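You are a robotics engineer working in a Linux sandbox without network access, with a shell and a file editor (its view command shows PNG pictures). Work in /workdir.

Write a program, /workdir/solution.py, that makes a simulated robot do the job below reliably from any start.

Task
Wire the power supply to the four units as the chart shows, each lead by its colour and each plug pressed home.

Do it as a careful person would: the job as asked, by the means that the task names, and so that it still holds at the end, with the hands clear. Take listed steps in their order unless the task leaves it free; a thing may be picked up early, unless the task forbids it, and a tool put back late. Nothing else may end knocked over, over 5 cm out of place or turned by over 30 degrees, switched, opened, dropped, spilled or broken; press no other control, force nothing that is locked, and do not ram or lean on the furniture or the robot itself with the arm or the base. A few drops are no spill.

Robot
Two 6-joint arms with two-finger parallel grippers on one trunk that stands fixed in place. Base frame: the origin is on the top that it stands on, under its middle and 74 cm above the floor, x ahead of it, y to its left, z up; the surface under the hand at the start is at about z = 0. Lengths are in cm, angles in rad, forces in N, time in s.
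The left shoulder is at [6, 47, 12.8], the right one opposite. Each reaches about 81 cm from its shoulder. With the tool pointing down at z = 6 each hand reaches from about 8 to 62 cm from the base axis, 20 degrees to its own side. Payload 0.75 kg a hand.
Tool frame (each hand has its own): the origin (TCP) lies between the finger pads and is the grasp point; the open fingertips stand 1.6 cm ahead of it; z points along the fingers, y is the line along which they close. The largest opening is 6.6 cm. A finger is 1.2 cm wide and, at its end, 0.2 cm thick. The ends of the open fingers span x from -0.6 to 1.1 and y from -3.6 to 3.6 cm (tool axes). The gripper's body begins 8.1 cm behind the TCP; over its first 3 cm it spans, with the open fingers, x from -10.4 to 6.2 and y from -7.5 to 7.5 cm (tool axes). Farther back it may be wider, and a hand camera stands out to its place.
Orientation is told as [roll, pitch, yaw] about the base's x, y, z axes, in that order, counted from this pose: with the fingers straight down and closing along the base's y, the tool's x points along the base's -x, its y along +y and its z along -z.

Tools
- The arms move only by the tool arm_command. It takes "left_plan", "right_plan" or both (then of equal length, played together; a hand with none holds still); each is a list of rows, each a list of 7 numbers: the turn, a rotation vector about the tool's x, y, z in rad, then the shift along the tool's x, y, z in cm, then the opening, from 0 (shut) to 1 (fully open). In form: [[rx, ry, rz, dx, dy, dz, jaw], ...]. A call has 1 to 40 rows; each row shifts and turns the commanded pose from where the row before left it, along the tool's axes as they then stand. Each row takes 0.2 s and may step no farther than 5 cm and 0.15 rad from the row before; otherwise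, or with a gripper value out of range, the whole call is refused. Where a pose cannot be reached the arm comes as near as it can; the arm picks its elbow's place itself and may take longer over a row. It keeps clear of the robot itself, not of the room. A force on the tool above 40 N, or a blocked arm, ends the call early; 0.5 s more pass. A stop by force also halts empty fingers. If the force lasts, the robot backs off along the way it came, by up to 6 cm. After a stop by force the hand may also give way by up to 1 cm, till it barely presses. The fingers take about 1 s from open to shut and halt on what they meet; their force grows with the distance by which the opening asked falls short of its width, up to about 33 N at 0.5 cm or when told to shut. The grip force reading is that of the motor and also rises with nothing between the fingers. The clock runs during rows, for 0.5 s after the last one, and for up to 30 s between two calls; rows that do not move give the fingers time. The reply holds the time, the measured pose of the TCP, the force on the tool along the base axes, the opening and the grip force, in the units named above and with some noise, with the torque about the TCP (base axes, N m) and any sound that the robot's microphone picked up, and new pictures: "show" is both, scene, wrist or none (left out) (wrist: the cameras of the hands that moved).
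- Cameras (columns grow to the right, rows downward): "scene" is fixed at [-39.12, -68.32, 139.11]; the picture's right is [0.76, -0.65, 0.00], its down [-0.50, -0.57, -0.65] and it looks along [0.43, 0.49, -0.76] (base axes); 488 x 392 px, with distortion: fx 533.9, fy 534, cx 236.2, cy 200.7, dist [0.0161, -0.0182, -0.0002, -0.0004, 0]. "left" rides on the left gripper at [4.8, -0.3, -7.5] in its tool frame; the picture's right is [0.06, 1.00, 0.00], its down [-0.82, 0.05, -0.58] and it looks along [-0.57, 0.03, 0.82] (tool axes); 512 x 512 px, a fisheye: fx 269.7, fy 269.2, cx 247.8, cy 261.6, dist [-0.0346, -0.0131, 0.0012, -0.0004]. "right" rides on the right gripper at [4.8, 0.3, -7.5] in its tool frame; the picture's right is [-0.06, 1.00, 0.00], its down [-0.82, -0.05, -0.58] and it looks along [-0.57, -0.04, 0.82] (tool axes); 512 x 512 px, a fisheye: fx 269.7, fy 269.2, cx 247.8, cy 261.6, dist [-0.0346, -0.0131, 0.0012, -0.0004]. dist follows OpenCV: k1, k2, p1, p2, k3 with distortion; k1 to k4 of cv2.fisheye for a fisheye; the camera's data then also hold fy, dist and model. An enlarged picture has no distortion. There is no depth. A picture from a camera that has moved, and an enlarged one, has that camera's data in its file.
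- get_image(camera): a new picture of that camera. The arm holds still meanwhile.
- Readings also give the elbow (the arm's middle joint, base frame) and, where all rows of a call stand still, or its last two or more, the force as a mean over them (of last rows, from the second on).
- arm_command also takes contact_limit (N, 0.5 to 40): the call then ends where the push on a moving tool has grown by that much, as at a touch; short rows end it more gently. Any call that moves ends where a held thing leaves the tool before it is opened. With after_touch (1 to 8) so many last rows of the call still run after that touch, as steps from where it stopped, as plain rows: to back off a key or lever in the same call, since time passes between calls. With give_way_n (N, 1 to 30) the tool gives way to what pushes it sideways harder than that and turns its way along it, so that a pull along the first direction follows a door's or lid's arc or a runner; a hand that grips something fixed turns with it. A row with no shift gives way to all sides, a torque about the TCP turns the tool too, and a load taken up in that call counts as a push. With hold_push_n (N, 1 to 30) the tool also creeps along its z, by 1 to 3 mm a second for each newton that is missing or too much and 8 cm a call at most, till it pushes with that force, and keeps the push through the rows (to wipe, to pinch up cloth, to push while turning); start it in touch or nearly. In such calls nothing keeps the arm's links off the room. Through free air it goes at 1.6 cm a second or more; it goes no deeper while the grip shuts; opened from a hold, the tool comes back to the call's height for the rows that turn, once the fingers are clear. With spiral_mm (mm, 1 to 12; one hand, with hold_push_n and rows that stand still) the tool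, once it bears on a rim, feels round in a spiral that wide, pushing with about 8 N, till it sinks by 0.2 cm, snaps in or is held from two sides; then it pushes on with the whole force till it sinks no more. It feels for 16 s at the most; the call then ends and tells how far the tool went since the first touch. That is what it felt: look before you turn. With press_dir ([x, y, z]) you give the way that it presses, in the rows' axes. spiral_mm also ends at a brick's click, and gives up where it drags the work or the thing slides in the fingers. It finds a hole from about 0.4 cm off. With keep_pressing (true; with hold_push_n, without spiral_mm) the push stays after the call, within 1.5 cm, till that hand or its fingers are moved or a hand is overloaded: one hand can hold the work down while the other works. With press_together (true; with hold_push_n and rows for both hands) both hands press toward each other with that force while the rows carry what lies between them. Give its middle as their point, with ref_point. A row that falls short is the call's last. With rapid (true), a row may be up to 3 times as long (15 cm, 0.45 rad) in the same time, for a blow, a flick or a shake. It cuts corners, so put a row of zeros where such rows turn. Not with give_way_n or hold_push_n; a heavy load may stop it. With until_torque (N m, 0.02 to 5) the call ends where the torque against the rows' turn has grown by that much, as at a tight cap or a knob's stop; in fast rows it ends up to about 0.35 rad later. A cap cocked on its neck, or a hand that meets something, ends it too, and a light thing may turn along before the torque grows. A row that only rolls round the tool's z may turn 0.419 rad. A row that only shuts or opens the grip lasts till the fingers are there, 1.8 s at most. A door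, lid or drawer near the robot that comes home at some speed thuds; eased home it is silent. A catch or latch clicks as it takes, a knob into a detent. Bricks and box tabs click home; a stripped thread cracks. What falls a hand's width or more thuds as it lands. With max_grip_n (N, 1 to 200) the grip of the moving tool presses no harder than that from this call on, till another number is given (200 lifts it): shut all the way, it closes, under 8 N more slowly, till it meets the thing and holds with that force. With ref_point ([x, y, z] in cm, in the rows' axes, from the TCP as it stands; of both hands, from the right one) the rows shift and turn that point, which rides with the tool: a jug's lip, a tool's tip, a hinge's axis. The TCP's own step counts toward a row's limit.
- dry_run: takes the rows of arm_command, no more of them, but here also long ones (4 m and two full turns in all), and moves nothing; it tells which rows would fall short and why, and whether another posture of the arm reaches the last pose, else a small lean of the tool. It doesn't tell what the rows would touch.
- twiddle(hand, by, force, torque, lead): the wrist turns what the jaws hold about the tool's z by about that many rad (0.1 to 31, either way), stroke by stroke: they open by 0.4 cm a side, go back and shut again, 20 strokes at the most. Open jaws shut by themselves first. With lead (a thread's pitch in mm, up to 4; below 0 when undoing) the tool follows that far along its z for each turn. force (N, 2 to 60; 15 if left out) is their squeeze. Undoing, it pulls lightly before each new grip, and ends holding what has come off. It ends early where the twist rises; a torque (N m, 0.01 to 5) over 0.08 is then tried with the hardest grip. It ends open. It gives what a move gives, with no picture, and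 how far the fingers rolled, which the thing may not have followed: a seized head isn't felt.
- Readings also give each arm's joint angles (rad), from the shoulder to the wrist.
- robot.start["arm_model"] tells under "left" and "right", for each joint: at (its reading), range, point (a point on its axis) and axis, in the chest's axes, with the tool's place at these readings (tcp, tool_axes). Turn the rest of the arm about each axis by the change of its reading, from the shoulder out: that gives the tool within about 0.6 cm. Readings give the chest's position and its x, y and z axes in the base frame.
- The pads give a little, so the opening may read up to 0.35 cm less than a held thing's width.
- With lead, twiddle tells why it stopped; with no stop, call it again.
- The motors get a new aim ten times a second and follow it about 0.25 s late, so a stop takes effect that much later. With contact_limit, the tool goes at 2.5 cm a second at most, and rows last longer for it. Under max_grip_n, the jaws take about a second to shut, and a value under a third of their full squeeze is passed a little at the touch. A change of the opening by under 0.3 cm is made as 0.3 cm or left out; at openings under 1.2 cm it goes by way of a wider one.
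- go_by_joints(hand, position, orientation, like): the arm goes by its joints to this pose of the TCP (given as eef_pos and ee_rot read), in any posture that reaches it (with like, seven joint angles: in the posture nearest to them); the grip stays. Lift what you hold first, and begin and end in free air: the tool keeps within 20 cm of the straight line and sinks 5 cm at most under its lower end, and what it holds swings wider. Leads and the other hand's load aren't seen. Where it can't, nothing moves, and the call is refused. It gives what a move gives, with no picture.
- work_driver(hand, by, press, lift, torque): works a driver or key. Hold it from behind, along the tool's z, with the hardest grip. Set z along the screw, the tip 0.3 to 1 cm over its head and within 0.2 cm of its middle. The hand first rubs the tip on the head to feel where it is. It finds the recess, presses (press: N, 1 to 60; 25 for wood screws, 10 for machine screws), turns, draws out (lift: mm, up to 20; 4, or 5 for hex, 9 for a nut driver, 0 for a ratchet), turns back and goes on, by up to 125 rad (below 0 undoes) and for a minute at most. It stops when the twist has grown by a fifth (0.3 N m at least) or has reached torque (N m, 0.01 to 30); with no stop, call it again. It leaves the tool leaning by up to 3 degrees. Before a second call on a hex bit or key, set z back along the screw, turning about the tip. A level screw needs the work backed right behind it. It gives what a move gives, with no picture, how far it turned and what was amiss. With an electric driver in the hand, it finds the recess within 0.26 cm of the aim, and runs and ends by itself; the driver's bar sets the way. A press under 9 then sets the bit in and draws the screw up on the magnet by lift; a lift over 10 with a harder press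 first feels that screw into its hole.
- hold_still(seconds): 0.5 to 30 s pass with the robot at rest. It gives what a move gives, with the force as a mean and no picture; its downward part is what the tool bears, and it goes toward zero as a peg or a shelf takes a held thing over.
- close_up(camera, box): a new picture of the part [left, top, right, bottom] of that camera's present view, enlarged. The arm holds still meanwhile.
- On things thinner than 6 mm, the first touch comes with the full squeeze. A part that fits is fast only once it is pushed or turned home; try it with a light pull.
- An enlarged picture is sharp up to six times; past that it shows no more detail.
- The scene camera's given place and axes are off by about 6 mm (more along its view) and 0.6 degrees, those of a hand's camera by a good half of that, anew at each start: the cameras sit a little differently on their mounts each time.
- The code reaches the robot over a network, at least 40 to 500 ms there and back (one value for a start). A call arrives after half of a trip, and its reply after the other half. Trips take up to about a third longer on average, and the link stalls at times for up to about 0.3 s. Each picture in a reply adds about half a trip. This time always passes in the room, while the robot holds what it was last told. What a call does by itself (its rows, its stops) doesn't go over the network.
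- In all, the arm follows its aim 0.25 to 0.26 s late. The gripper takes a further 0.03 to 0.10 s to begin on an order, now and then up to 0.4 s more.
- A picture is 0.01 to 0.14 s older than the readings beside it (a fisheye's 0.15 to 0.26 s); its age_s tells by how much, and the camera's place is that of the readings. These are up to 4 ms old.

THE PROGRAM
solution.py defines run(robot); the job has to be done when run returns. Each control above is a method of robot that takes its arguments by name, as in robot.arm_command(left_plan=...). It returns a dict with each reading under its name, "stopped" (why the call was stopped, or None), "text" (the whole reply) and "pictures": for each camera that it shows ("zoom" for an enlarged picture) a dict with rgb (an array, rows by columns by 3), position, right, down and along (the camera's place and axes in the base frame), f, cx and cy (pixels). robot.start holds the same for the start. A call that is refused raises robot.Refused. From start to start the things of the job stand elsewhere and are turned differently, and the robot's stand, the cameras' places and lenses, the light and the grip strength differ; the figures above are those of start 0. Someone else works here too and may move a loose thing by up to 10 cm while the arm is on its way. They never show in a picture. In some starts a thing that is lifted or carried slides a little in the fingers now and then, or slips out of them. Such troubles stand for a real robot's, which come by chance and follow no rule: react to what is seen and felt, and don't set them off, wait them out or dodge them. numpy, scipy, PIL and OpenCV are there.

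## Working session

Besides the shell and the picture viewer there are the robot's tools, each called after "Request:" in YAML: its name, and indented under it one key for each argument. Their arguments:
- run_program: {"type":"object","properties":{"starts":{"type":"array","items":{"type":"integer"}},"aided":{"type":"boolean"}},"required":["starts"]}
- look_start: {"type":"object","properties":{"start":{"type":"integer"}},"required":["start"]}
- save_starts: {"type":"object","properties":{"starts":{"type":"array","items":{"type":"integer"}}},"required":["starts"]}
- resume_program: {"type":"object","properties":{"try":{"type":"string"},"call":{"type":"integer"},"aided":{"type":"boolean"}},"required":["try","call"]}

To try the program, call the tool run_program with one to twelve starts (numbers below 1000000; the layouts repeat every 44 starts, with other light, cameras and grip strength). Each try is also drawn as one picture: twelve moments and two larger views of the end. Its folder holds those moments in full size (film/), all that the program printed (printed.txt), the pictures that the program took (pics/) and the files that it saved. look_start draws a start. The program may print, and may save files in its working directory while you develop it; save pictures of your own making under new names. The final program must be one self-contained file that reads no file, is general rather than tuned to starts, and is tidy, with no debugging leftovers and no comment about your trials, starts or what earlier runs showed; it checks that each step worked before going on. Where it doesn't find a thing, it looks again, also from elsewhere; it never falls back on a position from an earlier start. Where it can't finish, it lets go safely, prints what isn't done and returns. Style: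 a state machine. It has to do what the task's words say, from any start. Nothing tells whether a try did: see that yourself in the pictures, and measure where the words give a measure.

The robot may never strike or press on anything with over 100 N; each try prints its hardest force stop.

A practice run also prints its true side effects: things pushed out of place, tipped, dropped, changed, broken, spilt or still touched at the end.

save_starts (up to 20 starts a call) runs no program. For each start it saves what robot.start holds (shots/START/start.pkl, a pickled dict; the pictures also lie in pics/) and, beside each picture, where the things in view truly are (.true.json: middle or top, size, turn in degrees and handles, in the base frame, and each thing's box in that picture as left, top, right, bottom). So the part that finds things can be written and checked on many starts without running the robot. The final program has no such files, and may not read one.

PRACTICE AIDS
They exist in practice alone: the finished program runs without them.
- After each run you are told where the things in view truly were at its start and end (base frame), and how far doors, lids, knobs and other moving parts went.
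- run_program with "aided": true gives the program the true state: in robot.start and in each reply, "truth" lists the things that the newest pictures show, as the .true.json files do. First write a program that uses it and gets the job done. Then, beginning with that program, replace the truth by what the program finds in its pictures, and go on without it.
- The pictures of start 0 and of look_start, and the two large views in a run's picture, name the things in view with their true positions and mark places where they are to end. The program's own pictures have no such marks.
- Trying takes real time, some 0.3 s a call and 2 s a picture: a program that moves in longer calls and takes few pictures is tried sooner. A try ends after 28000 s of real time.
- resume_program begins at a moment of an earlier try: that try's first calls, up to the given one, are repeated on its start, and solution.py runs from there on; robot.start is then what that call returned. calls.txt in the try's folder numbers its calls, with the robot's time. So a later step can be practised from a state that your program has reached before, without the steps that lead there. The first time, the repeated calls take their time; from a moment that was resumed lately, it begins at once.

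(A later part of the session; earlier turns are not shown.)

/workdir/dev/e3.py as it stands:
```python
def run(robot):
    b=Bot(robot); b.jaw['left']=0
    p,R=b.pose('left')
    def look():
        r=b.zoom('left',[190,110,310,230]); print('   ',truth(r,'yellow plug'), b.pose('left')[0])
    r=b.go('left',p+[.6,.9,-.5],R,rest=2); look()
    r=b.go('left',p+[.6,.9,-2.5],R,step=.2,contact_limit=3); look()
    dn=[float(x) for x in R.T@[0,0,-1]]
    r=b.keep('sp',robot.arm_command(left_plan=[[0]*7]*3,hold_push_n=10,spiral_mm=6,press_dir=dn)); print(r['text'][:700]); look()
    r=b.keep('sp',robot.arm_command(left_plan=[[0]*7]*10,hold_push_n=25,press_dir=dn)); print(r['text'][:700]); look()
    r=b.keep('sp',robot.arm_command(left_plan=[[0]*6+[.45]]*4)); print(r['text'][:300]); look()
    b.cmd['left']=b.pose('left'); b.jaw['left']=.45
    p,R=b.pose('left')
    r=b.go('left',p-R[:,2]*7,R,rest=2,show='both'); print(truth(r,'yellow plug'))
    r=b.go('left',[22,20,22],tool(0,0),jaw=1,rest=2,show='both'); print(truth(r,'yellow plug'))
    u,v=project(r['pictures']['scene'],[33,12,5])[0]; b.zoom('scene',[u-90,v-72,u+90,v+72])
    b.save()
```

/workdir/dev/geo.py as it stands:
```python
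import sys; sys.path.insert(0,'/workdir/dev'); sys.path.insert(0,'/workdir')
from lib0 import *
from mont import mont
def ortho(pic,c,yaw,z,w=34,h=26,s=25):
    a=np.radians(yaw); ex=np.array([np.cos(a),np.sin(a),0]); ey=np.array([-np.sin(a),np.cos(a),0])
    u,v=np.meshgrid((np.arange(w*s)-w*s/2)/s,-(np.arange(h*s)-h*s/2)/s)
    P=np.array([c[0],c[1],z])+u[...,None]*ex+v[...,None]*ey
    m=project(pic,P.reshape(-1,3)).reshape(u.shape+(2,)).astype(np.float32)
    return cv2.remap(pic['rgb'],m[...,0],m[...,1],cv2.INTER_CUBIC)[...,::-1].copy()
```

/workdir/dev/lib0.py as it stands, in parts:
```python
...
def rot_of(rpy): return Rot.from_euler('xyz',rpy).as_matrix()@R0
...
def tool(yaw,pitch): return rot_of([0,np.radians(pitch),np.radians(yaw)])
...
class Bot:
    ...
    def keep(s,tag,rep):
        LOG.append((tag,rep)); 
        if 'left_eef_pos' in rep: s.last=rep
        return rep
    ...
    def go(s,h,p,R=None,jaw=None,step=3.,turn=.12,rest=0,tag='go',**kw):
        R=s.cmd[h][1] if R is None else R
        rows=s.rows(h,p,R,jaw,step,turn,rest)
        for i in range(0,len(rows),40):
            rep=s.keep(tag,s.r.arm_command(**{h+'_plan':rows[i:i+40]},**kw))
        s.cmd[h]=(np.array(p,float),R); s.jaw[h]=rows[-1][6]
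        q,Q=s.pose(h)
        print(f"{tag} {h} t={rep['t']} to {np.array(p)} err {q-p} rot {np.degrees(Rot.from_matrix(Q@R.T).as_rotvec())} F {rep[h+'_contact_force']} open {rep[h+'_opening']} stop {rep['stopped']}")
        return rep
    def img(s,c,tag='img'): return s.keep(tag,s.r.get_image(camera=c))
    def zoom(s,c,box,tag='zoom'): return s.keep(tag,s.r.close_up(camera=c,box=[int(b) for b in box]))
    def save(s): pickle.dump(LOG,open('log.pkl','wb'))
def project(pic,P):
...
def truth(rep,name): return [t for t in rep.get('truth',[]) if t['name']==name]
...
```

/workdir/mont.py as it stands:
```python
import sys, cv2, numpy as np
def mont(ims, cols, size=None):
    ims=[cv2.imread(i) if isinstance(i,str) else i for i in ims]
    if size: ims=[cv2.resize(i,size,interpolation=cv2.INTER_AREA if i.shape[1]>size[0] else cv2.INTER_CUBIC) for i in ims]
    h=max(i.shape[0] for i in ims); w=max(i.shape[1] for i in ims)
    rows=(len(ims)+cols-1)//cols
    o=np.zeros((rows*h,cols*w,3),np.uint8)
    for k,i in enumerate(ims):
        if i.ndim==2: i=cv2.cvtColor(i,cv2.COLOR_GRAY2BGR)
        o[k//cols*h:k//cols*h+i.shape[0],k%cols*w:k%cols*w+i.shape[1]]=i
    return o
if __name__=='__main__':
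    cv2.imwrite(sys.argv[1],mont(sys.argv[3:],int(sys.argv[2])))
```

View /workdir/tmp/a.png

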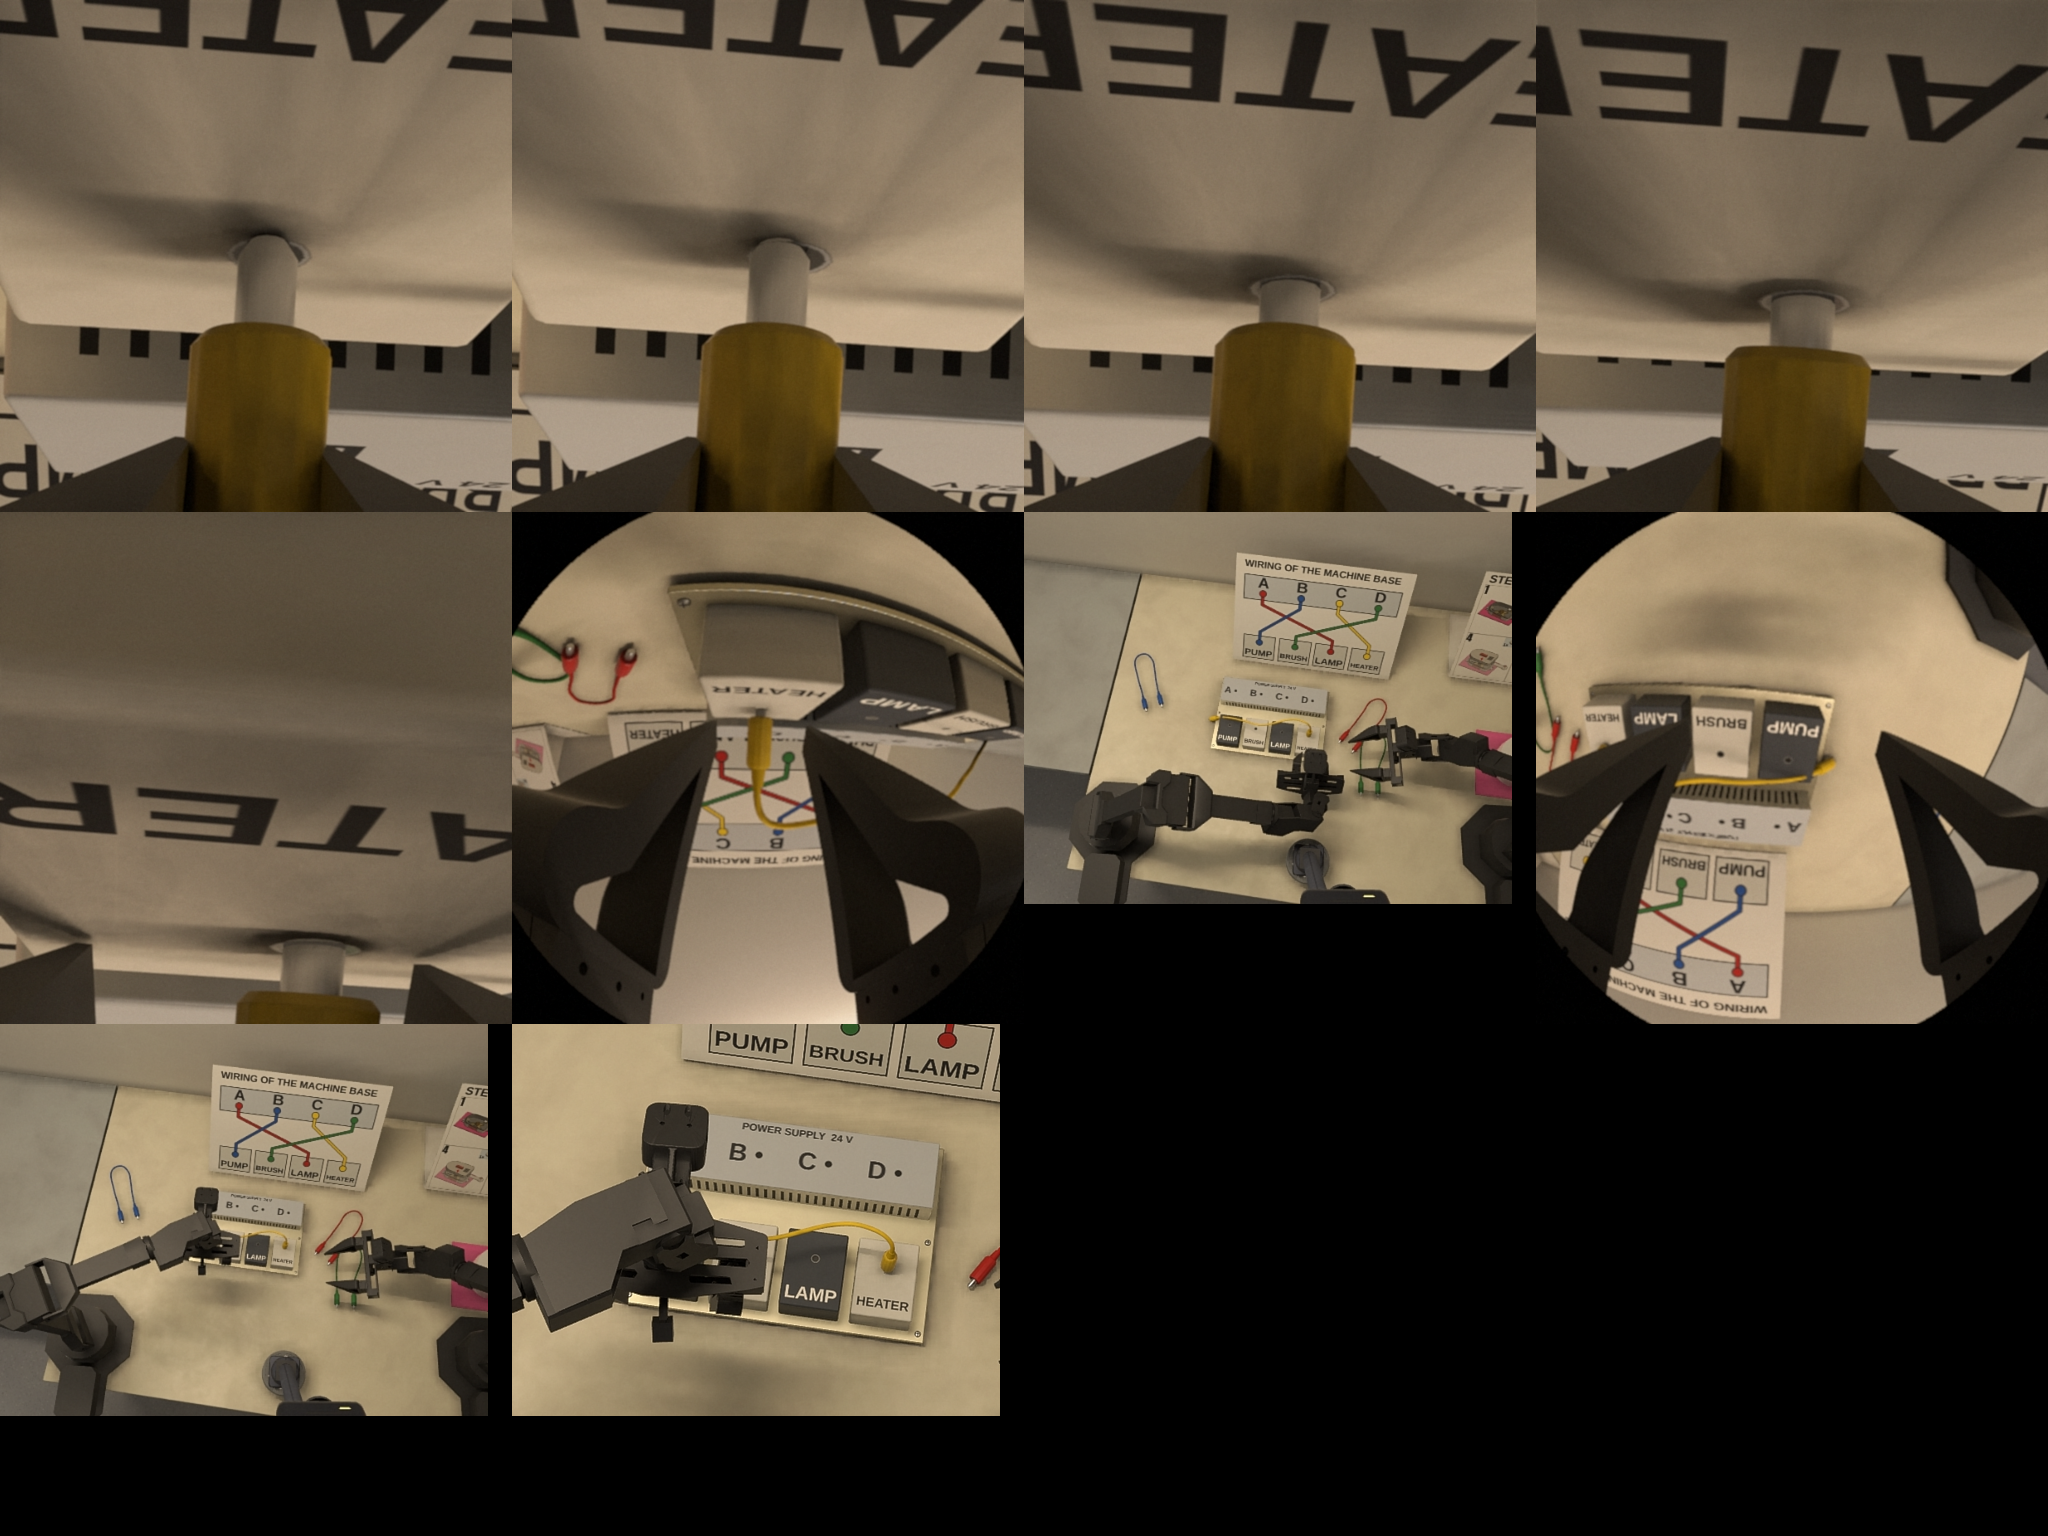

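```bash
cd /workdir; python3 - <<'E'
import pickle,sys
sys.path.insert(0,'dev')
from geo import *
L=pickle.load(open('runs/007_start10/log.pkl','rb'))
ims=[]
for t,r in L:
    if 'left_eef_pos' in r: rr=r
    if t=='side' and 'zoom' in r['pictures']:
        pic=r['pictures']['zoom']; p=np.array(rr['left_eef_pos']); R=rot_of(rr['left_ee_rot'])
        ax=0 if len(ims)==0 else 1
        s=24; u,v=np.meshgrid((np.arange(26*s)-13*s)/s,(np.arange(27*s)-23*s)/s)
        P=p+u[...,None]*R[:,ax]+v[...,None]*R[:,2]
        m=project(pic,P.reshape(-1,3)).reshape(u.shape+(2,)).astype(np.float32)
        im=cv2.remap(pic['rgb'],m[...,0],m[...,1],cv2.INTER_CUBIC)[...,::-1].copy()
        im=(255*(im/255.)**.6).astype(np.uint8)
        for k in range(-12,13,2): cv2.line(im,((k+13)*s,0),((k+13)*s,900),(0,0,255) if k==0 else (160,160,90),1); cv2.putText(im,str(k),((k+13)*s,12),0,.4,(0,0,255))
        for k in range(-22,4,2): cv2.line(im,(0,(k+23)*s),(900,(k+23)*s),(0,0,255) if k==0 else (160,160,90),1); cv2.putText(im,str(k),(0,(k+23)*s),0,.4,(0,0,255))
        ims.append(im)
cv2.imwrite('tmp/side.png',mont(ims,2))
E
```

```text
(no output)
```

View /workdir/tmp/side.png

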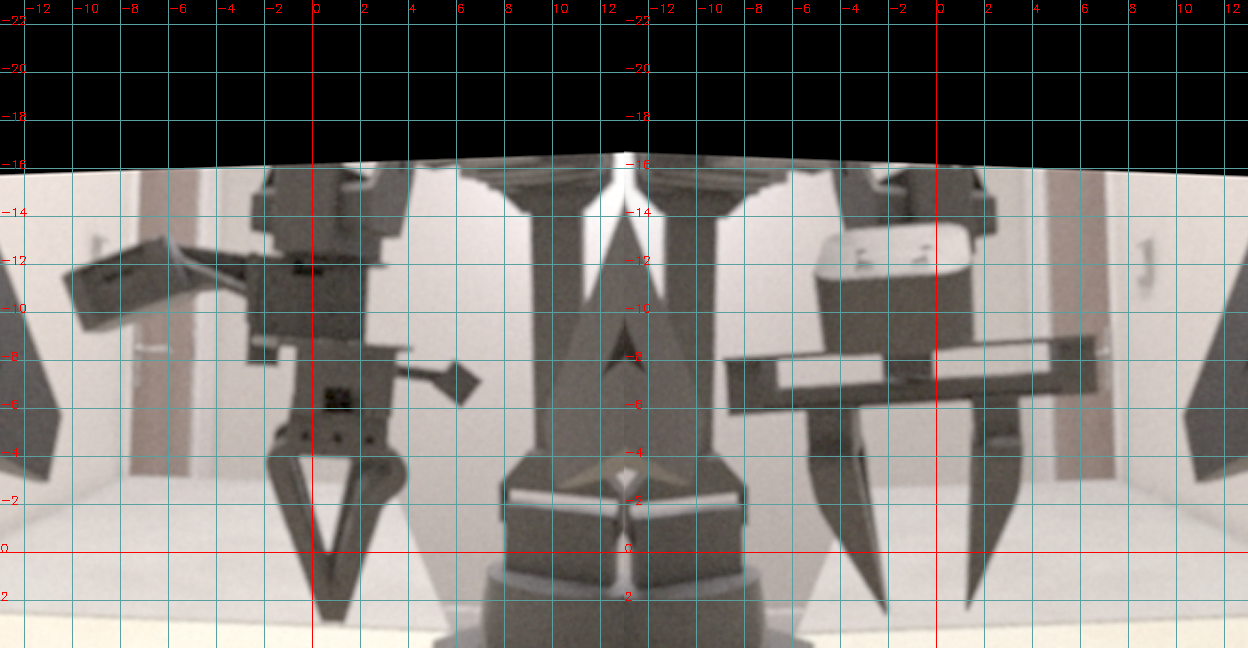

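```bash
cd /workdir; python3 -c "import PIL; print(PIL.__version__); from PIL import ImageFont; print(ImageFont.load_default(30))"; sed -i 's/^        print(f"{tag} {h} t=/        say(f"{tag} {h} t=/' dev/lib0.py; cat >> dev/lib0.py <<'E'
def say(*a):
    with open('say.txt','a') as f: print(*a,file=f)
E
cat > dev/e6.py <<'E'
def run(robot):
    b=Bot(robot); st=robot.start
    b.keep('start',st)
    b.go('left',[25,52,32],tool(0,0)); b.go('right',[30,-40,32],tool(0,0))
    r=b.img('scene'); sc=r['pictures']['scene']
    c=np.array([33,12,4.])
    if truth(r,'machine base'): c=np.array(truth(r,'machine base')[0]['centre'])
    for cc,d in ((c,(10,15,3)),(c+[25,0,11],(6,30,14))):
        uv=project(sc,cc+np.array([[i,j,k] for i in(-1,1) for j in(-1,1) for k in(-1,1)])*d)
        lo=np.maximum(uv.min(0),0); hi=np.minimum(uv.max(0),[487,391]); b.zoom('scene',[*lo,*hi])
    b.save()
E
cat dev/lib0.py dev/e6.py > solution.py
```

```text
12.3.0
<PIL.ImageFont.FreeTypeFont object at 0x7f4c41bf5d30>
```

Request:
run_program:
  starts: [1,2,11,15]
  aided: true

```text
start 1: the program ran to its end; ended at 7 s after 5 calls; force stops 0; side effects: none; picture: runs/008_start1/film.png
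truly, at the start (base frame, cm): red lead middle [42.6, -5.3, 0.3]; red plug middle [33.7, -3.2, 0.7], turned 90.0 degrees; red plug middle [33.7, -7.4, 0.7], turned 90.0 degrees; blue lead middle [16.4, 31.6, 0.8]; blue plug middle [11.5, 31.3, 0.7], turned 63.0 degrees; blue plug middle [9.6, 27.6, 0.7], turned 63.0 degrees; yellow lead middle [29.1, 38.9, 0.3]; yellow plug middle [19.9, 39.0, 0.7], turned 103.0 degrees; yellow plug middle [20.9, 34.9, 0.7], turned 103.0 degrees; green lead middle [35.9, -22.0, 0.3]; green plug middle [28.5, -16.6, 0.7], turned 67.0 degrees; green plug middle [26.9, -20.4, 0.7], turned 67.0 degrees; machine base middle [31.2, 13.8, 2.3], turned -84.0 degrees; wiring chart middle [55.0, 17.6, 13.3], turned -76.0 degrees; new temperature probe middle [34.4, -31.6, 2.8], turned -84.0 degrees; probe holder middle [34.4, -31.6, 1.2], turned -84.0 degrees
truly, at the end (base frame, cm): red lead middle [42.6, -5.3, 0.3]; red plug middle [33.7, -3.2, 0.7], turned 90.0 degrees; red plug middle [33.7, -7.4, 0.7], turned 90.0 degrees; blue lead middle [16.4, 31.6, 0.8]; blue plug middle [11.5, 31.3, 0.7], turned 63.0 degrees; blue plug middle [9.6, 27.6, 0.7], turned 63.0 degrees; yellow lead middle [29.1, 38.9, 0.3]; yellow plug middle [19.9, 39.0, 0.7], turned 103.0 degrees; yellow plug middle [20.9, 34.9, 0.7], turned 103.0 degrees; green lead middle [35.9, -22.0, 0.3]; green plug middle [28.5, -16.6, 0.7], turned 67.0 degrees; green plug middle [26.9, -20.4, 0.7], turned 67.0 degrees; head cover middle [34.4, -51.9, 6.7], turned -84.0 degrees; new temperature probe middle [34.4, -31.6, 2.8], turned -84.0 degrees; probe holder middle [34.4, -31.6, 1.2], turned -84.0 degrees; steamer head leaflet middle [66.2, -49.0, 13.3], turned -84.0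 degrees

start 2: the program ran to its end; ended at 8 s after 5 calls; force stops 0; side effects: none; picture: runs/008_start2/film.png
truly, at the start (base frame, cm): red lead middle [29.2, 0.1, 0.3]; red plug middle [20.5, 2.8, 0.7], turned 86.0 degrees; red plug middle [20.2, -1.4, 0.7], turned 86.0 degrees; blue lead middle [29.8, 47.1, 0.3]; blue plug middle [21.0, 44.4, 0.7], turned 121.0 degrees; blue plug middle [23.2, 40.8, 0.7], turned 121.0 degrees; yellow lead middle [30.9, 31.7, 0.3]; yellow plug middle [21.8, 32.3, 0.7], turned 100.0 degrees; yellow plug middle [22.5, 28.2, 0.7], turned 100.0 degrees; green lead middle [32.4, -10.9, 0.3]; green plug middle [23.8, -7.6, 0.7], turned 83.0 degrees; green plug middle [23.3, -11.8, 0.7], turned 82.0 degrees; machine base middle [36.9, 12.3, 2.3], turned -92.0 degrees; wiring chart middle [61.5, 1.6, 13.3], turned -97.0 degrees; new temperature probe middle [33.9, -33.1, 2.8], turned -92.0 degrees; probe holder middle [33.9, -33.1, 1.2], turned -92.0 degrees
truly, at the end (base frame, cm): red lead middle [29.2, 0.1, 0.3]; red plug middle [20.5, 2.8, 0.7], turned 86.0 degrees; red plug middle [20.2, -1.4, 0.7], turned 86.0 degrees; blue lead middle [29.8, 47.1, 0.3]; blue plug middle [21.0, 44.4, 0.7], turned 121.0 degrees; blue plug middle [23.2, 40.8, 0.7], turned 121.0 degrees; yellow lead middle [30.9, 31.7, 0.3]; yellow plug middle [21.8, 32.3, 0.7], turned 100.0 degrees; yellow plug middle [22.5, 28.2, 0.7], turned 100.0 degrees; green lead middle [32.4, -10.9, 0.3]; green plug middle [23.8, -7.6, 0.7], turned 83.0 degrees; green plug middle [23.3, -11.8, 0.7], turned 82.0 degrees; head cover middle [31.2, -53.3, 6.7], turned -92.0 degrees; new temperature probe middle [33.9, -33.1, 2.8],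 turned -92.0 degrees; probe holder middle [33.9, -33.1, 1.2], turned -92.0 degrees; steamer head leaflet middle [63.0, -54.6, 13.3], turned -92.0 degrees

start 11: the program ran to its end; ended at 6 s after 5 calls; force stops 0; side effects: none; picture: runs/008_start11/film.png
truly, at the start (base frame, cm): red lead middle [29.3, -11.0, 0.3]; red plug middle [20.7, -8.0, 0.7], turned 84.0 degrees; red plug middle [20.2, -12.2, 0.7], turned 84.0 degrees; blue lead middle [19.0, 32.3, 0.3]; blue plug middle [9.9, 31.6, 0.7], turned 108.0 degrees; blue plug middle [11.1, 27.6, 0.7], turned 108.0 degrees; yellow lead middle [44.5, 26.6, 0.3]; yellow plug middle [36.2, 29.4, 0.7], turned 77.0 degrees; yellow plug middle [35.2, 25.3, 0.7], turned 77.0 degrees; green lead middle [35.7, -24.5, 0.3]; green plug middle [27.4, -20.6, 0.7], turned 78.0 degrees; green plug middle [26.5, -24.7, 0.7], turned 78.0 degrees; machine base middle [29.4, 8.3, 2.3], turned -92.0 degrees; wiring chart middle [55.3, 3.1, 13.3], turned -92.0 degrees; new temperature probe middle [26.7, -37.1, 2.8], turned -92.0 degrees; probe holder middle [26.7, -37.1, 1.2], turned -92.0 degrees
truly, at the end (base frame, cm): red lead middle [29.3, -11.0, 0.3]; red plug middle [20.7, -8.0, 0.7], turned 84.0 degrees; red plug middle [20.2, -12.2, 0.7], turned 84.0 degrees; blue lead middle [19.0, 32.3, 0.3]; blue plug middle [9.9, 31.6, 0.7], turned 108.0 degrees; blue plug middle [11.1, 27.6, 0.7], turned 108.0 degrees; yellow lead middle [44.5, 26.6, 0.3]; yellow plug middle [36.2, 29.4, 0.7], turned 77.0 degrees; yellow plug middle [35.2, 25.3, 0.7], turned 77.0 degrees; green lead middle [35.7, -24.5, 0.3]; green plug middle [27.4, -20.6, 0.7], turned 78.0 degrees; green plug middle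 [26.5, -24.7, 0.7], turned 78.0 degrees; new temperature probe middle [26.7, -37.1, 2.8], turned -92.0 degrees; probe holder middle [26.7, -37.1, 1.2], turned -92.0 degrees; head cover middle [24.1, -57.2, 6.7], turned -92.0 degrees; steamer head leaflet middle [55.9, -58.4, 13.3], turned -92.0 degrees

start 15: the program ran to its end; ended at 7 s after 5 calls; force stops 0; side effects: none; picture: runs/008_start15/film.png
truly, at the start (base frame, cm): red lead middle [37.4, -15.4, 0.3]; red plug middle [31.6, -8.4, 0.7], turned 53.0 degrees; red plug middle [29.0, -11.8, 0.7], turned 53.0 degrees; blue lead middle [46.5, 44.8, 0.3]; blue plug middle [37.4, 43.8, 0.7], turned 110.0 degrees; blue plug middle [38.8, 39.9, 0.7], turned 110.0 degrees; yellow lead middle [41.3, 29.2, 0.3]; yellow plug middle [32.9, 32.7, 0.7], turned 81.0 degrees; yellow plug middle [32.2, 28.6, 0.7], turned 81.0 degrees; green lead middle [27.4, -15.7, 0.3]; green plug middle [18.6, -12.8, 0.7], turned 90.0 degrees; green plug middle [18.6, -16.9, 0.7], turned 90.0 degrees; machine base middle [34.9, 10.4, 2.3], turned -95.0 degrees; wiring chart middle [59.6, 0.1, 13.3], turned -95.0 degrees; new temperature probe middle [29.7, -34.8, 2.8], turned -95.0 degrees; probe holder middle [29.7, -34.8, 1.2], turned -95.0 degrees
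truly, at the end (base frame, cm): red lead middle [37.4, -15.4, 0.3]; red plug middle [31.6, -8.4, 0.7], turned 53.0 degrees; red plug middle [29.0, -11.8, 0.7], turned 53.0 degrees; blue lead middle [46.5, 44.8, 0.3]; blue plug middle [37.4, 43.8, 0.7], turned 110.0 degrees; blue plug middle [38.8, 39.9, 0.7], turned 110.0 degrees; yellow lead middle [41.3, 29.2, 0.3]; yellow plug middle [32.9, 32.7, 0.7], turned 81.0 degrees; yellow plug middle [32.2, 28.6, 0.7], turned 81.0 degrees; green lead middle [27.4, -15.7, 0.3]; green plug middle [18.6, -12.8, 0.7], turned 90.0 degrees; green plug middle [18.6, -16.9, 0.7], turned 90.0 degrees; new temperature probe middle [29.7, -34.8, 2.8], turned -95.0 degrees; head cover middle [26.1, -54.8, 6.7], turned -95.0 degrees; probe holder middle [29.7, -34.8, 1.2], turned -95.0 degrees; steamer head leaflet middle [57.8, -57.7, 13.3], turned -95.0 degrees
```

```bash
cd /workdir; python3 - <<'E'
import pickle,sys,glob
sys.path.insert(0,'dev')
from geo import *
ims=[]
for d in sorted(glob.glob('runs/008_*')):
    L=pickle.load(open(d+'/log.pkl','rb'))
    base=truth(L[0][1],'machine base')[0]
    im=ortho(L[-2][1]['pictures']['zoom'],base['centre'],base['yaw'],4.6,w=32,h=24,s=25); ims.append(im)
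cv2.imwrite('tmp/a.png',mont(ims,2))
E
```

```text
(no output)
```

View /workdir/tmp/a.png

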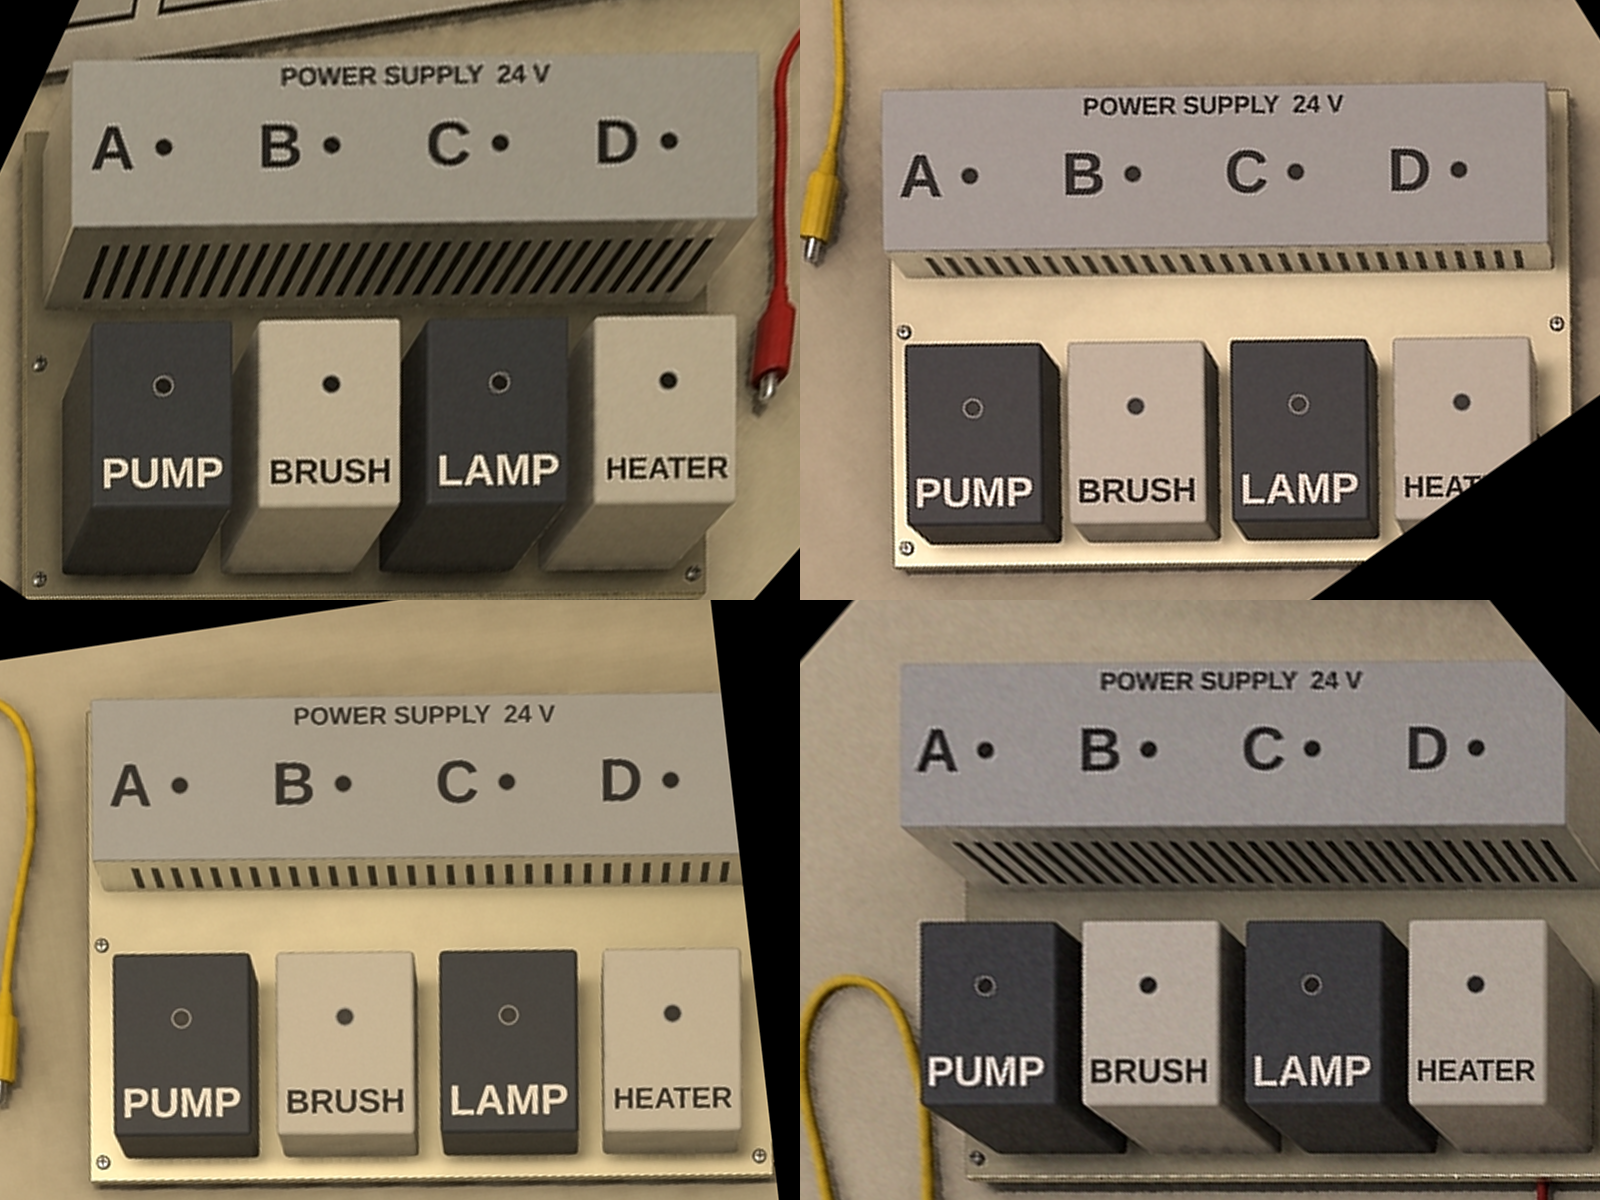

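```bash
cd /workdir; python3 - <<'E'
import pickle,sys,glob
sys.path.insert(0,'dev')
from geo import *
from scipy import ndimage as ni
pts=[[(164,147),(332,145),(500,143),(669,141),(163,386),(331,384),(499,382),(668,380)],
[(170,176),(333,174),(496,171),(659,169),(173,408),(335,406),(499,404),(662,402)],
[(180,185),(343,183),(507,181),(670,179),(181,418),(345,416),(508,414),(672,413)],
[(185,150),(348,149),(512,148),(676,147),(185,386),(348,385),(511,385),(675,384)]]
S=50
G=np.array([[(k-1.5)*6.6,y] for y in(5.5,-3.9) for k in range(4)])
def px(P): return np.c_[(P[:,0]+15)*S,(11-P[:,1])*S]
out=[]
for d,p in zip(['runs/008_start1','runs/008_start2','runs/008_start11','runs/008_start15'],pts):
    pass
order=sorted(glob.glob('runs/008_*')); print(order)
for d,p in zip(order,pts):
    L=pickle.load(open(d+'/log.pkl','rb')); base=truth(L[0][1],'machine base')[0]
    im=ortho(L[-2][1]['pictures']['zoom'],base['centre'],base['yaw'],4.6,w=32,h=24,s=50).astype(np.float32).mean(2)
    q=[]
    for k,(u,v) in enumerate(np.array(p)*2):
        pa=im[v-30:v+31,u-30:u+31]; bg=np.median(pa); w=np.clip(pa-bg-8,0,None) if k in(4,6) else np.clip(bg*.7-pa,0,None)
        if k in (4,6):
            yy,xx=np.mgrid[-22:23,-22:23]; ring=np.exp(-(np.hypot(xx,yy)-18.5)**2/8).astype(np.float32)
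            m=cv2.matchTemplate(pa,ring,cv2.TM_CCOEFF_NORMED); m=np.clip(m-m.max()*.8,0,None); c=ni.center_of_mass(m); q.append((u-8+c[1],v-8+c[0]))
        else:
            c=ni.center_of_mass(w); q.append((u-30+c[1],v-30+c[0]))
    H,_=cv2.findHomography(np.array(q),px(G)); print(np.abs(cv2.perspectiveTransform(np.array([q]),H)[0]-px(G)).max()/S)
    o=cv2.warpPerspective(im,H,(30*S,22*S)); out.append(o/np.median(o[150:200,200:400]))
T=np.median(out,0); np.save('tmp/top.npy',T)
def bbox(x0,x1,y0,y1):
    (a,b),(c,d)=px(np.array([[x0,y1],[x1,y0]])).astype(int); pa=T[b:d,a:c]; bg=np.median(pa); e=np.abs(pa-bg); m=e>e.max()*.45
    ys,xs=np.nonzero(m); return np.round([(a+xs.min()-.5)/S-15,(a+xs.max()+.5)/S-15,11-(b+ys.max()+.5)/S,11-(b+ys.min()-.5)/S],2), round(bg,2), round(float(pa[e>e.max()*.8].mean()),2)
for k in range(4):
    x=(k-1.5)*6.6; print(bbox(x-2.55,x+2.55,-8.3,-6.2), bbox(x-3.0,x-.7,4.2,6.8), bbox(x-.7,x+.7,4.8,6.2))
print(bbox(-6,6,7.5,8.9))
for y in (-5.5,3.5):
    r=T[int((11-y)*S)-10:int((11-y)*S)+10].mean(0); g=np.abs(np.gradient(ni.gaussian_filter1d(np.log(r),1.5))); i=np.nonzero((g==ni.maximum_filter1d(g,15))&(g>.012))[0]; print(y,[(round(k/S-15,2),round(float(g[k]),3)) for k in i])
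for x in (-8.2,-1.8,4.9,11.5):
    r=T[:,int((x+15)*S)-8:int((x+15)*S)+8].mean(1); g=np.abs(np.gradient(ni.gaussian_filter1d(np.log(r),1.5))); i=np.nonzero((g==ni.maximum_filter1d(g,15))&(g>.008))[0]; print(x,[(round(11-k/S,2)) for k in i])
# plate outline from start 11 at plate level
L=pickle.load(open('runs/008_start11/log.pkl','rb')); print(L[-2][1]['pictures']['zoom']['position'])
ims=[]
for d in order[:4]:
    L=pickle.load(open(d+'/log.pkl','rb')); ims.append(L[-1][1]['pictures']['zoom']['rgb'][...,::-1])
cv2.imwrite('tmp/a.png',mont(ims,4))
E
```

```text
['runs/008_start1', 'runs/008_start11', 'runs/008_start15', 'runs/008_start2']
0.001867441316987879
0.002677053847592106
0.0006609433800986153
0.0019987344401192785
(array([-12.21,  -7.55,  -7.89,  -6.73]), np.float32(0.45), 1.52) (array([-12.69, -11.11,   4.67,   6.35]), np.float32(1.0), 0.23) (array([-10.23,  -9.57,   5.17,   5.83]), np.float32(1.0), 0.21)
(array([-5.61, -0.97, -7.79, -6.83]), np.float32(1.13), 0.18) (array([-6.01, -4.53,  4.67,  6.35]), np.float32(0.99), 0.19) (array([-3.63, -2.97,  5.17,  5.83]), np.float32(0.99), 0.22)
(array([ 0.99,  5.63, -7.91, -6.73]), np.float32(0.44), 1.51) (array([0.53, 2.09, 4.67, 6.37]), np.float32(0.98), 0.22) (array([2.97, 3.63, 5.17, 5.83]), np.float32(0.98), 0.21)
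(array([ 7.57, 12.25, -7.73, -6.91]), np.float32(1.1), 0.18) (array([7.19, 8.67, 4.67, 6.35]), np.float32(0.97), 0.21) (array([ 9.57, 10.23,  5.17,  5.83]), np.float32(0.97), 0.2)
(array([-5.23,  5.23,  7.87,  8.59]), np.float32(0.97), 0.22)
-5.5 [(np.float64(-13.62), 0.035), (np.float64(-13.14), 0.06), (np.float64(-12.92), 0.015), (np.float64(-12.62), 0.189), (np.float64(-7.18), 0.094), (np.float64(-6.36), 0.147), (np.float64(-6.02), 0.065), (np.float64(-0.5), 0.209), (np.float64(0.08), 0.182), (np.float64(0.54), 0.135), (np.float64(5.98), 0.09), (np.float64(6.5), 0.116), (np.float64(6.76), 0.019), (np.float64(6.96), 0.045), (np.float64(7.16), 0.08), (np.float64(12.62), 0.056), (np.float64(13.5), 0.211), (np.float64(13.88), 0.016), (np.float64(14.36), 0.017), (np.float64(14.58), 0.119), (np.float64(14.78), inf), (np.float64(14.8), inf)]
3.5 [(np.float64(-13.58), 0.046), (np.float64(13.46), 0.064), (np.float64(14.0), 0.07), (np.float64(14.44), 0.071), (np.float64(14.88), 0.177)]
-8.2 [np.float64(8.98), np.float64(2.52), np.float64(1.92), np.float64(1.4), np.float64(0.88), np.float64(0.68), np.float64(0.5), np.float64(0.34), np.float64(0.14), np.float64(-0.18), np.float64(-1.3), np.float64(-6.7), np.float64(-6.92), np.float64(-7.28), np.float64(-7.48), np.float64(-7.9), np.float64(-8.56), np.float64(-8.78), np.float64(-9.26), np.float64(-9.54), np.float64(-9.82), np.float64(-10.28), np.float64(-10.82)]
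-1.8 [np.float64(10.34), np.float64(8.98), np.float64(8.56), np.float64(8.26), np.float64(2.5), np.float64(2.08), np.float64(1.86), np.float64(1.44), np.float64(1.24), np.float64(0.96), np.float64(0.44), np.float64(-0.18), np.float64(-1.36), np.float64(-6.84), np.float64(-7.1), np.float64(-7.36), np.float64(-7.76), np.float64(-8.66), np.float64(-9.38), np.float64(-9.6), np.float64(-9.84), np.float64(-10.28), np.float64(-10.78)]
4.9 [np.float64(8.98), np.float64(8.54), np.float64(8.22), np.float64(7.92), np.float64(2.5), np.float64(2.2), np.float64(1.82), np.float64(1.4), np.float64(0.9), np.float64(-0.16), np.float64(-1.3), np.float64(-6.72), np.float64(-7.3), np.float64(-7.48), np.float64(-7.92), np.float64(-8.54), np.float64(-9.26), np.float64(-9.54), np.float64(-9.82), np.float64(-10.28), np.float64(-10.66)]
11.5 [np.float64(10.98), np.float64(8.96), np.float64(2.5), np.float64(2.24), np.float64(1.66), np.float64(1.46), np.float64(1.24), np.float64(-1.34), np.float64(-6.92), np.float64(-7.72), np.float64(-8.66), np.float64(-9.56), np.float64(-9.76), np.float64(-10.2), np.float64(-10.56), np.float64(-10.76)]
[ -9.94 -11.7  128.79]<stdin>:37: RuntimeWarning: divide by zero encountered in log
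numpy/lib/_function_base_impl.py:1305: RuntimeWarning: invalid value encountered in subtract
  out[tuple(slice1)] = (f[tuple(slice4)] - f[tuple(slice2)]) / (2. * ax_dx)
numpy/lib/_function_base_impl.py:1334: RuntimeWarning: invalid value encountered in scalar subtract
  out[tuple(slice1)] = (f[tuple(slice2)] - f[tuple(slice3)]) / dx_n
```

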